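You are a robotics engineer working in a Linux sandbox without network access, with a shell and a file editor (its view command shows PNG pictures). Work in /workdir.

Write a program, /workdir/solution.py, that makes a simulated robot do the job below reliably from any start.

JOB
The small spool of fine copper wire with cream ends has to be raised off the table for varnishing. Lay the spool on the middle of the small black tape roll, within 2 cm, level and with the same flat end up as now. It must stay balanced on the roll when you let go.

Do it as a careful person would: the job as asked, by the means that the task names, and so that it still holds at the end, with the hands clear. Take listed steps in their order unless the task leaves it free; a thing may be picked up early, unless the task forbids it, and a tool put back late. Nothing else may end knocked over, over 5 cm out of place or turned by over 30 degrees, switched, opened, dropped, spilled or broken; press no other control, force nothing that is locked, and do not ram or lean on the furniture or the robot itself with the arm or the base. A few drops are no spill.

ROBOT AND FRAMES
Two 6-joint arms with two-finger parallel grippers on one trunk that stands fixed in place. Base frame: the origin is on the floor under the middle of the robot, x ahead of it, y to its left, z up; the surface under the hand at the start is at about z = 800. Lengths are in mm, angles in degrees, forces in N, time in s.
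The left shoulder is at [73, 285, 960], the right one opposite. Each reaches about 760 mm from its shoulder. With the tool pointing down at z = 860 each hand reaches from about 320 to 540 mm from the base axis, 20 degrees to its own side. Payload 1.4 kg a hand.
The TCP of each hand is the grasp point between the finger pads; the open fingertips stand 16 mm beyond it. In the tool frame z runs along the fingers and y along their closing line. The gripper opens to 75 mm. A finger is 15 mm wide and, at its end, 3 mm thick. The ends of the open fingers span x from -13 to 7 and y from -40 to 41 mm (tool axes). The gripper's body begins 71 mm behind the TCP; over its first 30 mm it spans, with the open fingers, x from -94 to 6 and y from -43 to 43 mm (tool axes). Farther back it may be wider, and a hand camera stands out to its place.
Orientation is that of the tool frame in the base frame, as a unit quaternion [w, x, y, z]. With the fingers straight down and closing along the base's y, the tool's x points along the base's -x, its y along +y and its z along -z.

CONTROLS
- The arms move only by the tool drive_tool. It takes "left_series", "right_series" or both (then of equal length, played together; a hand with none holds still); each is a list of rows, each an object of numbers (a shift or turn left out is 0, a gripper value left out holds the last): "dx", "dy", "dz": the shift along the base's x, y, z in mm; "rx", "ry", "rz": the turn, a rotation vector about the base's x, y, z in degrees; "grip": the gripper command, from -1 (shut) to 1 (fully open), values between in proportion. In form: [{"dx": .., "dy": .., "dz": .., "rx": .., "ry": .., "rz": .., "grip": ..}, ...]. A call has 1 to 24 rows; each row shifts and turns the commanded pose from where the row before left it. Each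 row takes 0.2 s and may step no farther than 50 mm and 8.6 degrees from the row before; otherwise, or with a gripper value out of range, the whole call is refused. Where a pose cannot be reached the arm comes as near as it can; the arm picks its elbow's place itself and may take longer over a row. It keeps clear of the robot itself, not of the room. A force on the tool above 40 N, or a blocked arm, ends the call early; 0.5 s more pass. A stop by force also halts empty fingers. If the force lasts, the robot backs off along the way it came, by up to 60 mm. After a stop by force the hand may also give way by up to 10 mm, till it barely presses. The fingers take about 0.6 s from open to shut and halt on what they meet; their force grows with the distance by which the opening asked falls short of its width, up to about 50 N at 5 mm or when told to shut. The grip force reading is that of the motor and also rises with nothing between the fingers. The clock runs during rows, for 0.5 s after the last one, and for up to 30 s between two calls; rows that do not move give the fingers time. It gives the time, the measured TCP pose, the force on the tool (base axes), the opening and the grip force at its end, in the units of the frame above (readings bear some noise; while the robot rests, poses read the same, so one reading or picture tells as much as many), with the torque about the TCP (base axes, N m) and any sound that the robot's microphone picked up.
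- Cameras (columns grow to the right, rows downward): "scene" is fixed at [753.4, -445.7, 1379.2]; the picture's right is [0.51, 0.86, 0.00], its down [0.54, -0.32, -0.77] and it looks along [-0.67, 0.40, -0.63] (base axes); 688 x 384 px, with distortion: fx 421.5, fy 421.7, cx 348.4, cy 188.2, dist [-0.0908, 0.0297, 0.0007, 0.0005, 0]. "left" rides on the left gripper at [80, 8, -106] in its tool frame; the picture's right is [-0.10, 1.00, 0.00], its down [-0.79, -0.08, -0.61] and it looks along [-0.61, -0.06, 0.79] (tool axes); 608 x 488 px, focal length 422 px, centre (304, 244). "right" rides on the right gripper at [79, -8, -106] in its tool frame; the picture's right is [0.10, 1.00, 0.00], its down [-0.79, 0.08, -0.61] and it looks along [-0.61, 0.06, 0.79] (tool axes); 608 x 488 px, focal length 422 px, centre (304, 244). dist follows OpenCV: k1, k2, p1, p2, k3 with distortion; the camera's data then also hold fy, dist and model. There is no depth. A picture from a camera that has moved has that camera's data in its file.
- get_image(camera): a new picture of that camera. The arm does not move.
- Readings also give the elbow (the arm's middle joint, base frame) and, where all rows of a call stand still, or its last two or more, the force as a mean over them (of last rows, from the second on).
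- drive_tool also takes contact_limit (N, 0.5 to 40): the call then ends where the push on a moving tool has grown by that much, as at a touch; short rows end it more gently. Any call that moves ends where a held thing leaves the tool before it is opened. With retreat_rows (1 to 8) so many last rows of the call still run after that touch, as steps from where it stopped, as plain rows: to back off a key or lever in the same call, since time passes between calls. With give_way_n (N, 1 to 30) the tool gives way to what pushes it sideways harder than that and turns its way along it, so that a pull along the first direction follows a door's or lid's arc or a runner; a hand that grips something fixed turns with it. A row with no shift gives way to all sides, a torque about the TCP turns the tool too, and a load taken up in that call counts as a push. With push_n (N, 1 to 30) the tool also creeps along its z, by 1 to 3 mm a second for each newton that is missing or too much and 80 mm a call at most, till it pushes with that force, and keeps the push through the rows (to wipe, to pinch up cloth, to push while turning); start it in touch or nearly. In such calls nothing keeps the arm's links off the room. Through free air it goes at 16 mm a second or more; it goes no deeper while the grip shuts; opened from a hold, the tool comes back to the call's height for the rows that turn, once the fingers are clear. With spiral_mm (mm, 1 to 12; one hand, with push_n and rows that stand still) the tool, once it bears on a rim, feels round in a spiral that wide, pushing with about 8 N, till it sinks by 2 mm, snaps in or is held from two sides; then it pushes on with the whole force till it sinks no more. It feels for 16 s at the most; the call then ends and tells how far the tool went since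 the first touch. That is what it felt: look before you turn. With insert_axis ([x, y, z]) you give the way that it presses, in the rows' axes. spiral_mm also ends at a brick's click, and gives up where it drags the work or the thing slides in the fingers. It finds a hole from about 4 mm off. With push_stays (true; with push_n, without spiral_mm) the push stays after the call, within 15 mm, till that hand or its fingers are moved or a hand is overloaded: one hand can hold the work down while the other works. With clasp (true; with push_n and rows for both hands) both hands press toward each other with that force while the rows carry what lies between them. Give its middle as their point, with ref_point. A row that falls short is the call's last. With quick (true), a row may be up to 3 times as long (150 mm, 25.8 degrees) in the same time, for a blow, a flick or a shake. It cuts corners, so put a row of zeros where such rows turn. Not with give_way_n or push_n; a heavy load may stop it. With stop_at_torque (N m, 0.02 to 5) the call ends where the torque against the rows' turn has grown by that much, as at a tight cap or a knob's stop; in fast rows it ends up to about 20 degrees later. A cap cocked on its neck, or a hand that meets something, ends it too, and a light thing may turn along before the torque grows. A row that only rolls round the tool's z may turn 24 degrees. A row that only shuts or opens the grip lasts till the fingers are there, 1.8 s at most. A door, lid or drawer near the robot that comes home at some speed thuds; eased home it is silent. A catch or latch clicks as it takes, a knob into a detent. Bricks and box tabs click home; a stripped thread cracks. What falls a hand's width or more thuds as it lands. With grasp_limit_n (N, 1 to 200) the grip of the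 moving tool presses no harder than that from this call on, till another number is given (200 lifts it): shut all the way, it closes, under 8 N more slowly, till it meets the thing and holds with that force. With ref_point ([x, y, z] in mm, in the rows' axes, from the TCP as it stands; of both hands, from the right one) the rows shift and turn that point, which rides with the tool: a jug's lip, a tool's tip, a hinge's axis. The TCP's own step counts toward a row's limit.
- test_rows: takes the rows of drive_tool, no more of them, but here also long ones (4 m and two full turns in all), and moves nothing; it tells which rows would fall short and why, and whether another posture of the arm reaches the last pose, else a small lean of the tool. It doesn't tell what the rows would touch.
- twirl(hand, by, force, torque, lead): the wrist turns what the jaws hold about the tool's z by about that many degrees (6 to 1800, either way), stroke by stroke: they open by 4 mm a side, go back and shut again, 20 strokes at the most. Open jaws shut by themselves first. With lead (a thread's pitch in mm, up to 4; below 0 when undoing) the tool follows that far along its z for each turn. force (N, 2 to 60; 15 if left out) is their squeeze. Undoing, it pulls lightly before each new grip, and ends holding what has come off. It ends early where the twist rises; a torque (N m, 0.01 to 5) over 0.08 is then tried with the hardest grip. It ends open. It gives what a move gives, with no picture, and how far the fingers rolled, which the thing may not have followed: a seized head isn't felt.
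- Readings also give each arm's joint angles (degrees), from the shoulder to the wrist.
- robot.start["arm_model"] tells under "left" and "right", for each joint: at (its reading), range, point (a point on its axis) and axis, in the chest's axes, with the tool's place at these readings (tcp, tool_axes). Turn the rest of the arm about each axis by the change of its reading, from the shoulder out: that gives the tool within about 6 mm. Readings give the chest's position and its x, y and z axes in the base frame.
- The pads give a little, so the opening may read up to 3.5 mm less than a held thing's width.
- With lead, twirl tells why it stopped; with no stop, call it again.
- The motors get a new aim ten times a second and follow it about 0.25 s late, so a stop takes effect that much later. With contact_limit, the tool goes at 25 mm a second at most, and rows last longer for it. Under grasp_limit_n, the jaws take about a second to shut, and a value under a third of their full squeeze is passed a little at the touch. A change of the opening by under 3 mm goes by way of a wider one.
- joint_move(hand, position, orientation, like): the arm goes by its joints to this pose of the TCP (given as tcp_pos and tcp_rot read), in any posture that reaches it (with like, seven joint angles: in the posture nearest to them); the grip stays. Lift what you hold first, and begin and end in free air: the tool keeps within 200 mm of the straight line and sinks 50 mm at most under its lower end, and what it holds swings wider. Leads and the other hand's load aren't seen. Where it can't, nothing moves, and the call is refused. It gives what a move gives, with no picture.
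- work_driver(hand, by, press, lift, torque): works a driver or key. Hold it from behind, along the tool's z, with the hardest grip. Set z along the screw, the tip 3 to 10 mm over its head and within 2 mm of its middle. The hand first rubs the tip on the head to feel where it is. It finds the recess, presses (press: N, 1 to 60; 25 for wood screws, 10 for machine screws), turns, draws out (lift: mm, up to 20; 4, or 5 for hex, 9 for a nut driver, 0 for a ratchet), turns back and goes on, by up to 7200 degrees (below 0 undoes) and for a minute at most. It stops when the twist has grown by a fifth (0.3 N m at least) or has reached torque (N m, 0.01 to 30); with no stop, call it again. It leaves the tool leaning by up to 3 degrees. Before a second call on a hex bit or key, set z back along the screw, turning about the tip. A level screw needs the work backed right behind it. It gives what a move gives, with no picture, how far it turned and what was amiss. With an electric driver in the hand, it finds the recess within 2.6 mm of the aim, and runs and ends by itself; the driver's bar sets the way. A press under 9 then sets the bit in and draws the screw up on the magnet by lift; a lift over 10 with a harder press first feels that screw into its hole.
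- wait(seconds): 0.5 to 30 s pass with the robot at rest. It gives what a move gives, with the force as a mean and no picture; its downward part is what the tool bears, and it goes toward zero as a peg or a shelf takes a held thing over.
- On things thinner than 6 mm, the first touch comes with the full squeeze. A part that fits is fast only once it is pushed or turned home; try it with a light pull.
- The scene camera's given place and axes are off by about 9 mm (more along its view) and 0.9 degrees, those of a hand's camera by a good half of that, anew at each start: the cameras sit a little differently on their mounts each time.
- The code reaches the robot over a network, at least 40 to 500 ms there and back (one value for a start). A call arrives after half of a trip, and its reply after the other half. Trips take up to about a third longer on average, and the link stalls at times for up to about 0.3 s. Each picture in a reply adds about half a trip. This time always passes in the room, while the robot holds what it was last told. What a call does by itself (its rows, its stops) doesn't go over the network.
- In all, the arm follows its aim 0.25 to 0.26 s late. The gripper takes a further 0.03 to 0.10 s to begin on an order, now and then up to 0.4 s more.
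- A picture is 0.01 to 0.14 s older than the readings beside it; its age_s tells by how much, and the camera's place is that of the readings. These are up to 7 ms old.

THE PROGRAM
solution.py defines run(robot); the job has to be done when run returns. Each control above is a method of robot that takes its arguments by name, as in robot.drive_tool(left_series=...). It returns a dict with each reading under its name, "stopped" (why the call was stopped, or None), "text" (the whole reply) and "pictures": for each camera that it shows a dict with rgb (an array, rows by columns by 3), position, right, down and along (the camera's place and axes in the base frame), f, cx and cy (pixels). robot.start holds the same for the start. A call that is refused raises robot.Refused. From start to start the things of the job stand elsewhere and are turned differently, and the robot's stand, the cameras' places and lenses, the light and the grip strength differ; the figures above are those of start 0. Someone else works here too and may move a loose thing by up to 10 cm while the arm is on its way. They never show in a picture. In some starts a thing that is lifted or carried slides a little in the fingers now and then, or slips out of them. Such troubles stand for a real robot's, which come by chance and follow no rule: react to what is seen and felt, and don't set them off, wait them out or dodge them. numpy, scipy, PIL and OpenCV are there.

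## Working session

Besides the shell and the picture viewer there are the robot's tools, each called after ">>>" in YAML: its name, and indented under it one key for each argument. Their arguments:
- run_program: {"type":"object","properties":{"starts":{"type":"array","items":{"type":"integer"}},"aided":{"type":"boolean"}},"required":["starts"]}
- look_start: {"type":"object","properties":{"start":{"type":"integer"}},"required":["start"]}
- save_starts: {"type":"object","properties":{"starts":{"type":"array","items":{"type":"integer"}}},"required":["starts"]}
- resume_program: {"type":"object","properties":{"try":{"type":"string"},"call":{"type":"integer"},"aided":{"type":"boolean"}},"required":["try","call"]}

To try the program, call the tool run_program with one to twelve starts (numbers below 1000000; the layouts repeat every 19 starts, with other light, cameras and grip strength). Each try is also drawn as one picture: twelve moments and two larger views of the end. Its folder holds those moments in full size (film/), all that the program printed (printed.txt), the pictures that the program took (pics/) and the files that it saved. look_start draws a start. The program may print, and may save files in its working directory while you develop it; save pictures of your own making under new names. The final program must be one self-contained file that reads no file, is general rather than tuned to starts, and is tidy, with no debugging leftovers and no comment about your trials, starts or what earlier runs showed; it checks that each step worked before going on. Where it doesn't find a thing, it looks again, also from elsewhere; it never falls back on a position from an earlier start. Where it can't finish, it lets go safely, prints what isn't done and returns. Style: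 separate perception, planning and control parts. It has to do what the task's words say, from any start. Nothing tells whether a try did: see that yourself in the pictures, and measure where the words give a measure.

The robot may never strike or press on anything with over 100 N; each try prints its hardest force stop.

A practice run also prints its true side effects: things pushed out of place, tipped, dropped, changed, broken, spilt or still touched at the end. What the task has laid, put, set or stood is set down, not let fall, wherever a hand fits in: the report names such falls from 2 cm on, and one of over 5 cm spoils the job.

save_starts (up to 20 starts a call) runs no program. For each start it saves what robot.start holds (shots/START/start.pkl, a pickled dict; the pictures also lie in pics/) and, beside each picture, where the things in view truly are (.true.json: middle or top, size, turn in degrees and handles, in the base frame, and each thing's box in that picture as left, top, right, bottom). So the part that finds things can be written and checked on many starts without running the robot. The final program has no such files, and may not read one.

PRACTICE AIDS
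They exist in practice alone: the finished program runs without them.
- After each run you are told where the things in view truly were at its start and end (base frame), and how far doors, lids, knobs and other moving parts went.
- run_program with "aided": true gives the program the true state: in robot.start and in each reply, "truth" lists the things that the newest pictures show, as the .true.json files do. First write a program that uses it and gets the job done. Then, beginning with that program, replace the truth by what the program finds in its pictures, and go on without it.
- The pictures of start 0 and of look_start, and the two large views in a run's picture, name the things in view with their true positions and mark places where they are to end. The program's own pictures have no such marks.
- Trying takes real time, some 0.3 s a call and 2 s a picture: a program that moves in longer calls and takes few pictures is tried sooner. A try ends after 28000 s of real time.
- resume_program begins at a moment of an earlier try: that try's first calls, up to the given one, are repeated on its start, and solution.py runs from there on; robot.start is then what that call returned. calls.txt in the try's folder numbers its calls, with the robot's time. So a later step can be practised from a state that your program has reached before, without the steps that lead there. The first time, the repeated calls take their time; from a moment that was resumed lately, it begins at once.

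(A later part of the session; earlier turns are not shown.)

```bash
cd /workdir && cat build.sh && wc -l src/* && cat src/a_head.py src/b_perc.py
```

```text
cd /workdir; cat src/a_head.py src/b_perc.py src/c_plan.py src/d_ctrl.py src/e_job.py > final.py
if [ "$1" = final ]; then cp final.py solution.py; else cat final.py src/z_dev.py $1 > solution.py; fi
python3 -c "import ast;ast.parse(open('solution.py').read())"
   83 src/a_head.py
  359 src/b_perc.py
  110 src/c_plan.py
  161 src/d_ctrl.py
  401 src/e_job.py
   65 src/x_exp.py
   12 src/x_lean.py
   59 src/z_dev.py
 1250 total
"""Lay the spool of copper wire on the middle of the small black tape roll.

The scene camera tells roughly where things are. The camera on the working
hand then measures them against the fingers, so that the errors of the arm's
readings drop out. Lengths are in mm and angles in degrees, in the base frame;
the place of a thing is the middle of its underside.
"""
from contextlib import suppress
from dataclasses import dataclass
from itertools import chain

import cv2
import numpy as np
from scipy.spatial.transform import Rotation

TABLE_Z = 800.0
UP = np.array([0.0, 0.0, 1.0])

SPOOL_RADIUS, SPOOL_HEIGHT = 26.9, 26.2
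WINDING_RADIUS, FLANGE = 24.0, 3.5
ROLL_RADIUS, ROLL_HEIGHT, ROLL_HOLE = 17.5, 15.0, 8.8

# The gripper, in the tool frame. A finger is given for the +y side, fully open.
FULL_OPENING = 75.0
FINGER_OUTLINE = np.array([[-19.0, 37.5, 0.5], [-11.0, 37.5, 9.5], [-6.3, 37.5, 14.7],
                           [3.8, 37.5, 14.8], [4.0, 39.5, 15.8], [4.0, 40.9, 14.5],
                           [4.0, 43.0, 2.5], [4.0, 45.1, -9.5], [4.0, 50.8, -24.0]])
FINGER_ROOT = np.array([[6.0, 37.5, -71.0], [6.0, 74.0, -71.0], [-94.0, 37.5, -71.0]])
GRIPPER_BODY = np.array([[x, y, z] for x in (-94.0, 6.0) for y in (-85.0, 85.0) for z in (-63.0, -95.0)])
GRIP_POINT = np.array([-6.0, 0.0, -5.0])  # where the middle of the spool's top is held


class Trouble(Exception):
    """A step did not work; the job looks again and starts over."""


class Lost(Trouble):
    """A thing isn't seen from anywhere."""


def unit(vector):
    return vector / np.maximum(np.linalg.norm(vector, axis=-1, keepdims=True), 1e-9)


def flat(vector):
    """The horizontal part of a vector."""
    return np.asarray(vector) * [1.0, 1.0, 0.0]


def apart(a, b):
    """Horizontal distance between two places."""
    return np.linalg.norm(flat(a) - flat(b), axis=-1)


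def at_height(place, z):
    return np.array([place[0], place[1], z], float)


def heading(degrees):
    """Horizontal unit vector(s) at that angle from the base's x."""
    angle = np.radians(degrees)
    return np.stack([np.cos(angle), np.sin(angle), np.zeros_like(angle)], axis=-1)


def turn_between(a, b):
    """The shortest rotation that takes direction a to direction b."""
    axis = np.cross(a, b)
    return Rotation.from_rotvec(unit(axis) * np.arctan2(np.linalg.norm(axis), np.dot(a, b)))


def ramp(value, low, high):
    """0 at low, 1 at high, linear between them and constant beyond."""
    return np.clip((value - low) / (high - low), 0.0, 1.0)


def grid(xs, ys, zs):
    return np.stack(np.meshgrid(xs, ys, zs, indexing="ij"), axis=-1).reshape(-1, 3).astype(float)


def grid_around(place, reach, step, heights=(0.0,)):
    offsets = np.arange(-reach, reach + step / 2, step)
    return place + grid(offsets, offsets, heights)


# =============================================================================
# Perception
# =============================================================================

class View:
    """A picture with its camera, and how each pixel's colour is to be read."""

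    def __init__(self, picture, position=None, axes=None):
        self.position = np.array(picture["position"] if position is None else position, float)
        if axes is None:
            axes = [picture["right"], picture["down"], picture["along"]]
        self.axes = np.array(axes, float)
        self.focal = np.array([picture["f"], picture.get("fy", picture["f"])])
        self.centre = np.array([picture["cx"], picture["cy"]])
        self.distortion = np.array(picture.get("dist", np.zeros(5)), float)

        rgb = cv2.GaussianBlur(np.asarray(picture["rgb"], np.float32), (0, 0), 0.6)
        brightness = rgb.mean(axis=2)
        table_colour = np.median(rgb[brightness >= np.percentile(brightness, 70)], axis=0)
        colour = (rgb + 4.0) / (table_colour + 4.0)
        red, green, blue = np.log(colour).transpose(2, 0, 1)
        tint = np.hypot(red - green, green - blue)

        self.light = np.log(colour.mean(axis=2))
        self.warmth = red - blue
        self.copper = (ramp(red - green, 0.15, 0.5) * ramp(green - blue, 0.08, 0.35)
                       * ramp(red - green - 0.35 * (green - blue), 0.0, 0.15))
        self.pale = ramp(self.light, -1.3, -0.9) * ramp(tint, 0.3, 0.17)
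        self.black = ramp(self.light, -0.15, -0.45) * ramp(tint, 0.4, 0.22)
        self.bare = (self.light > -0.8) & (tint < 0.11)
        self.clear = np.ones(brightness.shape, np.float32)

    def project(self, points):
        """Pixels of points in the base frame."""
        local = (points - self.position) @ self.axes.T
        xy = np.clip(local[..., :2] / np.maximum(local[..., 2:], 1.0), -1.5, 1.5)
        if self.distortion.any():
            k1, k2, p1, p2, k3 = self.distortion
            x, y = xy[..., :1], xy[..., 1:]
            r2 = x * x + y * y
            xy = xy * (1 + r2 * (k1 + r2 * (k2 + r2 * k3)) + 2 * (p1 * y + p2 * x)) + r2 * [p2, p1]
        return xy * self.focal + self.centre

    def read(self, layer, pixels):
        """Values of a layer at pixels, interpolated; 0 outside the picture."""
        where = pixels.reshape(-1, 2).astype(np.float32)
        padded = np.pad(where, ((0, -len(where) % 512), (0, 0))).reshape(-1, 512, 2)
        values = cv2.remap(np.asarray(layer, np.float32), padded, None, cv2.INTER_LINEAR)
        return values.ravel()[:len(where)].reshape(pixels.shape[:-1])

    def hide(self, points, margin=3):
        """Mark what lies behind the convex body with these corners as not seen."""
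        hull = cv2.convexHull(np.round(self.project(points)).astype(np.int32))
        cv2.fillConvexPoly(self.clear, hull, 0.0)
        cv2.polylines(self.clear, [hull], True, 0.0, 2 * margin)


def rings(view, places, axis, radius, height, angles):
    """Points round upright things at these places; angle 0 faces the camera."""
    toward = view.position - places
    front = unit(toward - np.multiply.outer(toward @ axis, axis))[..., None, :]
    side = np.cross(axis, front)
    angles = np.radians(angles)[:, None]
    radius, height = (np.asarray(value, float)[..., None] for value in (radius, height))
    return (places[..., None, :] + height * axis
            + radius * (np.cos(angles) * front + np.sin(angles) * side))


def spool_corners(view, spool):
    return np.concatenate([rings(view, spool.place, spool.axis, SPOOL_RADIUS, height, around(24))
                           for height in (0.0, SPOOL_HEIGHT)])


def seen_mean(values, seen, least):
    """Mean over the seen samples; too few of them draw it toward 0."""
    return (values * seen).sum(-1) / np.maximum(seen.sum(-1), least * seen.shape[-1])


def around(count):
    return np.linspace(-180.0, 180.0, count, endpoint=False)


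@dataclass
class Edge:
    """An arc of a thing's outline, and the change of colour going outward over it."""
    radius: float
    height: float
    angles: np.ndarray
    change: str


class Spool:
    """The look of the spool: a pale disc over a band of copper."""
    name = "spool"
    radius, height = SPOOL_RADIUS, SPOOL_HEIGHT
    faint_likeness, least_likeness, plain_likeness = 0.3, 0.35, 0.4
    least_support = 0.45

    @staticmethod
    def winding_depth(view, places, axis, angles):
        """How far down the upper flange hides the winding at these angles."""
        toward = unit(view.position - places - SPOOL_HEIGHT * axis) @ axis
        slope = toward / np.sqrt(np.maximum(1 - toward ** 2, 1e-6))
        angles = np.radians(angles)
        overhang = (np.sqrt(SPOOL_RADIUS ** 2 - (WINDING_RADIUS * np.sin(angles)) ** 2)
                    - WINDING_RADIUS * np.cos(angles))
        return np.multiply.outer(slope, overhang)

    @classmethod
    def likeness(cls, view, places, axis):
        def pixels(radius, height, angles):
            return view.project(rings(view, places, axis, radius, height, angles))

        def mean(values, where, least):
            return seen_mean(values, view.read(view.clear, where), least)

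        front = np.linspace(-42.0, 42.0, 9)
        shown = np.maximum(SPOOL_HEIGHT - 2 * FLANGE - cls.winding_depth(view, places, axis, front), 0)
        band = pixels(WINDING_RADIUS, FLANGE + shown / 2, front)
        foot = pixels(SPOOL_RADIUS + 3, 0.0, np.linspace(-90.0, 90.0, 9))
        inner = pixels(SPOOL_RADIUS - 3, SPOOL_HEIGHT, around(20))
        outer = pixels(SPOOL_RADIUS + 3, SPOOL_HEIGHT, around(20))
        step = (np.abs(view.read(view.light, inner) - view.read(view.light, outer))
                + np.abs(view.read(view.warmth, inner) - view.read(view.warmth, outer)))
        return (np.sqrt(mean(view.read(view.copper, band), band, 0.6))
                * mean(view.read(view.pale, inner), inner, 0.5) ** 2
                * (1 - mean(view.read(view.copper, foot), foot, 0.3)) ** 2
                * (0.4 + 0.6 * mean(ramp(step, 0.02, 0.15), outer, 0.5)))

    @classmethod
    def edges(cls, view, place, axis):
        front = np.linspace(-84.0, 84.0, 57)
        shown = SPOOL_HEIGHT - 2 * FLANGE - cls.winding_depth(view, place, axis, front)
        band = front[shown > 5.0]
        rim = np.degrees(np.arcsin(np.sin(np.radians(band)) * WINDING_RADIUS / SPOOL_RADIUS))
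        return [Edge(SPOOL_RADIUS, SPOOL_HEIGHT, np.linspace(75.0, 285.0, 71), "any"),
                Edge(SPOOL_RADIUS, SPOOL_HEIGHT - FLANGE, rim, "warmer"),
                Edge(WINDING_RADIUS, FLANGE, band, "cooler")]


class Roll:
    """The look of the small tape roll: a black ring with a brown core, on the pale table."""
    name = "tape roll"
    radius, height = ROLL_RADIUS, ROLL_HEIGHT
    faint_likeness, least_likeness, plain_likeness = 0.2, 0.45, 0.75
    least_support = 0.45

    @staticmethod
    def likeness(view, places, axis):
        angles = around(20) + 9.0
        near = np.abs(angles) < 90

        def pixels(radius, height, angles=angles):
            return view.project(rings(view, places, axis, radius, height, angles))

        inner = pixels(ROLL_RADIUS - 3, np.where(near, 1.0, ROLL_HEIGHT))
        outer = pixels(ROLL_RADIUS + 4, np.where(near, 0.0, ROLL_HEIGHT))
        contrast = ramp(view.read(view.light, outer) - view.read(view.light, inner),
                        0.08, np.where(near, 0.8, 0.45))
        border = contrast * view.read(view.black, inner) * (0.6 + 0.4 * view.read(view.pale, outer))
        border = seen_mean(border, view.read(view.clear, inner) * view.read(view.clear, outer), 0.4)

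        top = pixels((ROLL_RADIUS + ROLL_HOLE) / 2, ROLL_HEIGHT)
        top_seen = view.read(view.clear, top)
        not_black = seen_mean(1 - view.read(view.black, top), top_seen, 0.3)
        core = pixels(ROLL_HOLE - 1, ROLL_HEIGHT - 4, np.linspace(140.0, 220.0, 5))
        browner = view.read(view.warmth, core).mean(-1) - seen_mean(view.read(view.warmth, top), top_seen, 0.1)
        no_core = ramp(browner, 0.15, 0.03) * view.read(view.clear, core).min(-1)
        return border * (1 - not_black) * (1 - 0.4 * no_core)

    @staticmethod
    def edges(view, place, axis):
        walls = [Edge(ROLL_RADIUS, height, np.array([-90.0, 90.0]), "lighter")
                 for height in np.linspace(1.5, ROLL_HEIGHT - 1.5, 6)]
        return walls + [Edge(ROLL_RADIUS, 0.0, np.linspace(-87.0, 87.0, 45), "lighter"),
                        Edge(ROLL_RADIUS, ROLL_HEIGHT, np.linspace(93.0, 267.0, 45), "lighter")]


@dataclass
class Sighting:
    """Where a thing was seen, and how sure that is."""
    place: np.ndarray
    axis: np.ndarray
    likeness: float
    support: float = 0.0

    @property
    def tilt(self):
        return np.degrees(np.arccos(np.clip(self.axis[2], -1.0, 1.0)))


def search(view, thing, places, axis=UP, count=1):
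    """The few separate places among these where the picture looks most like the thing."""
    middles = view.project(places + thing.height / 2 * axis)
    places = places[view.read(np.ones_like(view.clear), middles) > 0.5]
    if not len(places):
        return []
    scores = np.concatenate([thing.likeness(view, part, axis)
                             for part in np.array_split(places, 1 + len(places) // 20000)])
    found = []
    for _ in range(count):
        best = places[np.argmax(scores)]
        scores = np.where(apart(places, best) < 2 * thing.radius, -1.0, scores)
        finer = grid_around(best, 4.0, 1.0, (-4.0, 0.0, 4.0))
        finer_scores = thing.likeness(view, finer, axis) - 0.002 * np.abs(finer - best).sum(1)
        found.append(Sighting(finer[np.argmax(finer_scores)], axis, finer_scores.max()))
    return sorted(found, key=lambda sighting: -sighting.likeness)


def outline(view, edges, place, axis, grow=0.0):
    return view.project(np.concatenate(
        [rings(view, place, axis, edge.radius + grow, edge.height, edge.angles) for edge in edges]))


def find_edge_points(view, edges, place, axis, reach):
    """For each outline point, the strongest fitting edge within reach pixels across it."""
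    points = outline(view, edges, place, axis)
    turned = [Edge(edge.radius, edge.height, edge.angles + 1.0, edge.change) for edge in edges]
    across = unit(outline(view, turned, place, axis) - points)[:, ::-1] * [1.0, -1.0]
    across *= np.sign(((outline(view, edges, place, axis, 1.0) - points) * across).sum(1))[:, None]

    offsets = np.arange(-reach, reach + 0.1, 0.25)
    lines = points[:, None] + offsets[:, None] * across[:, None]
    light, warmth = (view.read(layer, lines + across[:, None]) - view.read(layer, lines - across[:, None])
                     for layer in (np.exp(view.light), np.tanh(view.warmth / 2)))
    responses = {"any": np.hypot(light, 4 * warmth) / 0.05, "lighter": light / 0.12,
                 "warmer": warmth / 0.15, "cooler": -warmth / 0.15}
    changes = np.concatenate([[edge.change] * len(edge.angles) for edge in edges])
    response = np.array([responses[change][i] for i, change in enumerate(changes)])
    response *= view.read(view.clear, lines) > 0.99
    best = np.argmax(response * (1 - 0.3 * (offsets / reach) ** 2), axis=1)
    strength = np.clip(response[np.arange(len(best)), best], 0.0, 1.0)
    seen = view.read(view.clear, points) > 0.99
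    return lines[np.arange(len(best)), best], across, strength * seen, seen


def fit_outline(view, thing, rough, tilt_doubt):
    """Refine a sighting's place and axis until the thing's outline lies on the picture's edges."""
    def pose(change):
        return rough.place + change[:3], Rotation.from_rotvec([*change[3:], 0.0], True).apply(rough.axis)

    doubt = np.array([15.0, 15.0, 8.0, tilt_doubt, tilt_doubt])
    change = np.zeros(5)
    for reach in (7.0, 5.0, 4.0, 3.0, 2.0, 2.0):
        edges = thing.edges(view, *pose(change))
        found, across, strength, seen = find_edge_points(view, edges, *pose(change), reach)

        def misfit(change):
            return ((outline(view, edges, *pose(change)) - found) * across).sum(1)

        for _ in range(4):
            errors = misfit(change)
            slopes = np.stack([misfit(change + 0.1 * step) - errors for step in np.eye(5)], 1) / 0.1
            weights = 0.5 * strength / (1 + (errors / (0.35 * reach)) ** 2)
            change = change - np.linalg.solve(
                slopes.T @ (weights[:, None] * slopes) + np.diag(doubt ** -2.0),
                slopes.T @ (weights * errors) + change / doubt ** 2)
    support = seen_mean(strength * (np.abs(misfit(change)) < 1.2), seen, 0.35)
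    place, axis = pose(change)
    return Sighting(place, axis, float(thing.likeness(view, place[None], axis)[0]), float(support))


def locate(view, thing, expected, axis=UP, reach=130.0, tilt_doubt=1.0):
    """Measure a thing near its expected place, else within reach of it. None if it isn't seen."""
    def sightings(extent, step, count):
        places = grid_around(expected, extent, step, (-8.0, 0.0, 8.0))
        for rough in search(view, thing, places, axis, count):
            sighting = fit_outline(view, thing, rough, tilt_doubt)
            if sighting.support > thing.least_support:
                yield sighting

    near = list(sightings(12.0, 2.0, 1))
    for sighting in chain(near, sightings(reach, 3.0, 3)):
        if sighting.likeness > thing.least_likeness:
            return sighting
    return next((sighting for sighting in near if sighting.likeness > thing.faint_likeness), None)


def locate_spool(view, expected, axis=UP, reach=130.0, tilt_doubt=4.0):
    """Like locate, but where the outline fits badly the spool is also tried leaning every way."""
    seen = locate(view, Spool, expected, axis, reach, tilt_doubt)
    if seen is not None and seen.support > 0.75:
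        return seen
    middle = expected + SPOOL_HEIGHT / 2 * axis if seen is None else seen.place + SPOOL_HEIGHT / 2 * seen.axis
    for lean in unit(UP + 0.45 * heading(around(8))):
        places = grid_around(middle - SPOOL_HEIGHT / 2 * lean, min(reach, 60.0), 3.0, (0.0, 8.0))
        for rough in search(view, Spool, places, lean):
            leaning = fit_outline(view, Spool, fit_outline(view, Spool, rough, 15.0), 15.0)
            to_beat = 0.6 if seen is None else seen.support + 0.05
            if leaning.likeness > Spool.least_likeness and leaning.support > to_beat:
                seen = leaning
    return seen


def finger(outline_points, side, opening):
    """Points of one finger in the tool frame, at this opening."""
    return (outline_points - [0.0, (FULL_OPENING - opening) / 2, 0.0]) * [1.0, side, 1.0]


def measure_mount(view, position, rotation, opening):
    """How far the camera truly sits from its given place on the hand (tool frame).

    That is the shift which lays the outlines of both fingers on the picture's edges.
    Returns None where the fingers don't stand out from what is behind them.
    """
    lengths = np.r_[0.0, np.cumsum(np.linalg.norm(np.diff(FINGER_OUTLINE, axis=0), axis=1))]
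    stations = np.linspace(0.0, lengths[-1], 60)
    line = np.stack([np.interp(stations, lengths, column) for column in FINGER_OUTLINE.T], 1)
    points, outward = [], []
    for side in (-1.0, 1.0):
        points.append(position + rotation.apply(finger(line, side, opening)))
        along = unit(np.gradient(view.project(points[-1]), axis=0))
        outward.append(side * along[:, ::-1] * [1.0, -1.0])
    points, outward = np.concatenate(points), np.concatenate(outward)

    shift, brightness = np.zeros(3), np.exp(view.light)
    for reach, step, gap in ((16.5, 1.5, 3.5), (4.0, 0.5, 1.5), (1.0, 0.2, 1.0)):
        offsets = np.arange(-reach, reach + step / 2, step)
        shifts = shift + grid(offsets, offsets, offsets)
        pixels = view.project(points - rotation.apply(shifts)[:, None])
        contrast = view.read(brightness, pixels + gap * outward) - view.read(brightness, pixels - gap * outward)
        best = np.argmax(np.tanh(np.maximum(contrast, 0.0) / 0.4).mean(1))
        shift = shifts[best]
    on_edges = (contrast[best] > 0.08).reshape(2, -1).mean(1)
    return shift if on_edges.min() > 0.75 else None


class Surroundings:
    """A map of the table round a place on it, from views of one hand's camera.

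    Its layers: taken (by a thing, or beyond the table's edge), tall (taken, but not
    by the low black roll or the table's dark side), and unseen.
    """
    STEP = 4.0

    def __init__(self, place, reach, views, leave_out=()):
        offsets = np.arange(-reach, reach + 1.0, self.STEP)
        self.corner = place + offsets[0]
        self.cells = place + grid(offsets, offsets, [0.0]).reshape(len(offsets), -1, 3)
        seen, bare, dark = np.zeros((3, *self.cells.shape[:2]), bool)
        for view in views:
            pixels = view.project(self.cells)
            in_view = (view.read(view.clear, pixels) > 0.5) & (apart(self.cells, view.position) < 380.0)
            seen |= in_view
            bare |= in_view & (view.read(view.bare, pixels) > 0.5)
            dark |= in_view & (view.read(view.black, pixels) > 0.5)
        for other in leave_out:
            bare |= apart(self.cells, other) < SPOOL_RADIUS + 9.0
        speck = cv2.getStructuringElement(cv2.MORPH_ELLIPSE, (5, 5))
        self.taken = cv2.morphologyEx(np.uint8(seen & ~bare), cv2.MORPH_OPEN, speck) > 0
        self.tall = cv2.morphologyEx(np.uint8(self.taken & ~dark), cv2.MORPH_OPEN, speck) > 0
        self.unseen = cv2.erode(np.uint8(~seen), speck) > 0

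    def clearance(self, points, layer):
        """Distance from each point to the nearest cell of a layer."""
        distance = cv2.distanceTransform(np.uint8(~layer), cv2.DIST_L2, 5).clip(0, 100) * self.STEP
        index = np.clip(np.round((points - self.corner) / self.STEP).astype(int), 0, len(layer) - 1)
        return distance[index[..., 0], index[..., 1]]
```

```bash
cd /workdir && cat src/c_plan.py src/d_ctrl.py
```

```text
# =============================================================================
# Planning
# =============================================================================

USUAL_PITCH, STEEPEST_PITCH = 20.0, 39.0
EASY_REACH, FULL_REACH = 525.0, 630.0  # from the shoulder, with these two pitches
RELAY_BEYOND = 560.0
PARKING = np.array([220.0, 240.0, 980.0])  # of the left hand; the right one's is opposite
FAR_OUT = 340.0
TRAVEL_Z = 930.0
LOW_CARRY, HIGH_CARRY = 29.0, 45.0  # of the spool's underside: over the roll, and over anything else


def tool_rotation(yaw, pitch):
    """Fingers down and pitched forward toward the yaw's direction, closing level."""
    return Rotation.from_euler("z", yaw, True) * Rotation.from_euler("y", 180.0 - pitch, True)


def yaw_of(rotation):
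    closing = rotation.apply([0.0, 1.0, 0.0])
    return np.degrees(np.arctan2(-closing[0], closing[1]))


def reach_needed(hand, *places):
    return max(apart(hand.shoulder, place) for place in places)


def pitch_for(reach):
    """A pitch lets the camera see under the held spool, and more of it gives more reach."""
    return float(np.interp(reach, (EASY_REACH, FULL_REACH), (USUAL_PITCH, STEEPEST_PITCH)))


def choose_hand(hands, spool, roll):
    """The hand that takes the spool, and where it leaves it for the other one, if it has to."""
    alone = min(hands, key=lambda hand: reach_needed(hand, spool, roll))
    first, second = (min(hands, key=lambda hand: reach_needed(hand, place)) for place in (spool, roll))
    if first is not second and reach_needed(alone, spool, roll) > RELAY_BEYOND:
        between = np.array([np.clip(min(spool[0], roll[0]), 380.0, 440.0), 0.0, TABLE_Z])
        if reach_needed(second, between, roll) < reach_needed(alone, spool, roll) - 20.0:
            return first, between
    return alone, None


def lookout(hand, place):
    """A pose from which the hand's camera sees a place and the table round it."""
    yaw, reach = hand.bearing(place), reach_needed(hand, place)
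    back = np.interp(reach, (230.0, 275.0, EASY_REACH, FULL_REACH), (20.0, 65.0, 65.0, 135.0))
    return at_height(place, TRAVEL_Z) - back * heading(yaw), tool_rotation(yaw, pitch_for(reach))


def ranked_yaws(surroundings, obstacles, place, axis, bearing):
    """Yaws of the tool at a spool, the best first.

    What counts is room for the fingers, little twist, and closing level across a leaning spool.
    """
    yaws = bearing + np.arange(-70.0, 71.0, 10.0)
    fingers = grid((-12.0, 0.0, 10.0), (-46.0, -39.0, 39.0, 46.0), [0.0])
    footprints = place + np.stack([Rotation.from_euler("z", yaw, True).apply(fingers) for yaw in yaws])
    crowding = np.maximum(20.0 - surroundings.clearance(footprints, obstacles), 0.0)
    slant = np.abs(heading(yaws + 90.0) @ axis)
    return yaws[np.argsort(crowding.max(1) + crowding.mean(1) + 0.15 * np.abs(yaws - bearing) + 80.0 * slant)]


def free_spot(surroundings, wanted):
    """The spot near the wanted one where the table was seen to be bare, or None."""
    spots = surroundings.cells.reshape(-1, 3)
    room = surroundings.clearance(spots, surroundings.taken | surroundings.unseen)
    cost = apart(spots, wanted) + 3.0 * np.maximum(65.0 - room, 0.0)
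    cost[room < SPOOL_RADIUS + 12.0] = np.inf
    return spots[np.argmin(cost)] if np.isfinite(cost.min()) else None


def route(surroundings, hand, start, goal):
    """The corners of a short way from start to goal that passes over nothing but the table."""
    vias = grid_around((start + goal) / 2, 200.0, 20.0)
    reach = apart(vias, hand.shoulder)
    vias = vias[(reach < reach_needed(hand, start, goal) + 1.0) & (reach > 220.0) & (vias[:, 0] > 230.0)]
    if not len(vias):
        return [goal]
    shares = np.linspace(0.0, 1.0, 25)[:, None, None]
    cost = 0.0
    for end in (start, goal):
        room = surroundings.clearance(end + shares * (vias - end), surroundings.taken)
        crowding = np.maximum(50.0 - room, 0.0)
        cost = cost + apart(vias, end) * (1.0 + 0.02 * (crowding ** 2).mean(0))
    via = vias[np.argmin(cost)]
    detour = apart(via, start) + apart(via, goal) - apart(start, goal)
    return [via, goal] if detour > 2.0 else [goal]


def waypoints(surroundings, start, corners):
    """Places a short way apart along a route: low where it was seen to be clear, else high."""
    points = [start]
    for corner in corners:
        points.extend(np.linspace(points[-1], corner, max(round(apart(points[-1], corner) / 80.0), 1) + 1)[1:])
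    legs = np.linspace(points[:-1], points[1:], 10)
    tight = surroundings.clearance(legs, surroundings.tall | surroundings.unseen).min(0) < SPOOL_RADIUS + 11.0
    heights = np.where(np.r_[tight, False] | np.r_[False, tight], HIGH_CARRY, LOW_CARRY)
    return points + heights[:, None] * UP


def way_in(position, shoulder):
    """Points from far out at the side straight in, bowing round the arm's own shoulder."""
    end = np.sign(shoulder[1]) * PARKING[1]
    ys = np.linspace(position[1], end, int(abs(position[1] - end) / 15.0) + 2)
    bow = 125.0 * np.sqrt(ramp(np.abs(ys - shoulder[1]), 105.0, 30.0))
    xs = np.maximum.accumulate(np.maximum(position[0], shoulder[0] + bow))
    return np.stack([xs, ys, np.full_like(ys, position[2])], axis=1)


# =============================================================================
# Control
# =============================================================================

GRIP_FORCE = 18.0
SPOOL_WIDTHS = (42.0, 60.0)  # openings at which the fingers can be on the spool
STILL = {"dz": 0.0}


def rotation_from(quaternion):
    return Rotation.from_quat(np.roll(quaternion, -1))


def make_row(shift, turn=(0.0, 0.0, 0.0)):
    return dict(zip(("dx", "dy", "dz", "rx", "ry", "rz"), map(float, [*shift, *turn])))


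class Hand:
    """One arm with its gripper and camera.

    Positions are as the motors read them, and so are the places that this
    hand's camera gives; orientations are corrected by the lean that it has seen.
    """

    def __init__(self, robot, name):
        self.robot, self.name = robot, name
        self.side = 1.0 if name == "left" else -1.0
        self.shoulder = np.add(robot.start["chest position"], robot.start["arm_model"][name]["point"][0])
        self.mount = None
        self.arm_lean = Rotation.identity()
        self.note(robot.start)
        self.stood_out = self.side * self.position[1] > FAR_OUT

    def note(self, reply):
        self.position = np.array(reply[f"{self.name}_tcp_pos"], float)
        self.read_rotation = rotation_from(reply[f"{self.name}_tcp_rot"])
        self.opening = reply[f"{self.name}_gripper_width"]

    def bearing(self, place):
        """The direction from the shoulder to a place."""
        return np.degrees(np.arctan2(*(place - self.shoulder)[1::-1]))

    def lean_at(self, position):
        """The turn from the read orientation to the true one. It swings round with the arm."""
        swing = Rotation.from_euler("z", self.bearing(position), True)
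        return swing * self.arm_lean * swing.inv()

    @property
    def rotation(self):
        return self.lean_at(self.position) * self.read_rotation

    def level_on(self, axis):
        """Take this axis, as just seen, to be truly upright."""
        swing = Rotation.from_euler("z", self.bearing(self.position), True)
        self.arm_lean = turn_between(swing.inv().apply(axis), UP) * self.arm_lean

    def in_base(self, tool_points):
        return self.position + self.rotation.apply(tool_points)

    def picture(self):
        return self.robot.get_image(camera=self.name)["pictures"][self.name]

    def view(self, picture):
        """The view of a picture taken where the hand now is, with the gripper masked."""
        lean = self.lean_at(self.position)
        view = View(picture, self.position + lean.apply(picture["position"] - self.position),
                    lean.apply([picture["right"], picture["down"], picture["along"]]))
        if self.mount is None:
            self.mount = measure_mount(view, self.position, self.rotation, self.opening)
        margin = 25
        if self.mount is not None:
            view.position, margin = view.position + self.rotation.apply(self.mount), 3
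        for side in (-1.0, 1.0):
            view.hide(self.in_base(finger(np.r_[FINGER_OUTLINE, FINGER_ROOT], side, self.opening)), margin)
        view.hide(self.in_base(GRIPPER_BODY), margin)
        return view

    def way_to(self, position, rotation):
        """The shift and the turn that take the tool to this pose."""
        if rotation is None:
            return position - self.position, np.zeros(3)
        turn = self.lean_at(position).inv() * rotation * self.read_rotation.inv()
        return position - self.position, turn.as_rotvec(degrees=True)

    def drive(self, rows, **options):
        """Run rows; tells why they were stopped, if they were."""
        for first in range(0, len(rows), 24):
            try:
                reply = self.robot.drive_tool(**{f"{self.name}_series": rows[first:first + 24]}, **options)
            except self.robot.Refused as refusal:
                return f"refused: {refusal}"
            self.note(reply)
            if reply["stopped"]:
                return reply["stopped"]
        return None

    def can_reach(self, position, rotation):
        row = make_row(*self.way_to(position, rotation))
        return "fall short" not in self.robot.test_rows(**{f"{self.name}_series": [row]})["text"]

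    def move(self, position, rotation=None, step=25.0, **options):
        """Go straight to a pose, easing in and out, by at most step mm a row."""
        shift, turn = self.way_to(position, rotation)
        count = int(np.ceil(1.5 * max(np.linalg.norm(shift) / step, np.linalg.norm(turn) / 7.0, 0.1)))
        progress = np.linspace(0.0, 1.0, count + 1)
        shares = np.diff(3 * progress ** 2 - 2 * progress ** 3)
        self.run_rows([make_row(share * shift, share * turn) for share in shares], **options)

    def run_rows(self, rows, **options):
        stopped = self.drive(rows, **options)
        if stopped:
            raise Trouble(f"the {self.name} arm was stopped: {stopped}")

    def touch_down(self, gap):
        """Sink in small steps until what is held is borne. False if that isn't so soon after the gap.

        The joints' friction also halts the hand for a while, the longest as it sets out.
        """
        sunk = [0.0]
        start = self.position[2]
        while sunk[-1] < gap + 8.0:
            self.run_rows([make_row(-2.5 * UP), STILL, STILL])
            sunk.append(start - self.position[2])
            patience = 12 if sunk[-1] < 3.0 else 4 if sunk[-1] < gap - 3.0 else 2
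            if len(sunk) > patience and sunk[-1] - sunk[-1 - patience] < min(0.6 * patience, 2.5):
                return True
        return False

    def pause(self):
        """Let things come to rest, and read the hand anew."""
        self.note(self.robot.wait(seconds=1.0))

    def come_in(self):
        """A hand far out at its side slides in along the bench's edge, past what juts out there."""
        if self.stood_out:
            self.stood_out = False
            way = np.diff(way_in(self.position, self.shoulder), axis=0)
            self.run_rows([make_row(shift) for shift in way])

    def rise(self, z):
        if self.position[2] < z - 10.0:
            self.move(at_height(self.position, z))

    def park(self):
        self.come_in()
        self.rise(TRAVEL_Z)
        self.move(PARKING * [1.0, self.side, 1.0], tool_rotation(0.0, 0.0), step=35.0)

    def shut(self):
        self.run_rows([{"grip": -1.0}] + [STILL] * 2, grasp_limit_n=GRIP_FORCE)

    def open(self):
        """Open gently at first, so that what is held stays where it is."""
        start = 2 * self.opening / FULL_OPENING - 1
        self.drive([{"grip": float(min(grip, 1.0))} for grip in np.linspace(start, 1.0, 6)[1:]] + [STILL] * 2)

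    @property
    def holds_spool(self):
        return SPOOL_WIDTHS[0] < self.opening < SPOOL_WIDTHS[1]
```

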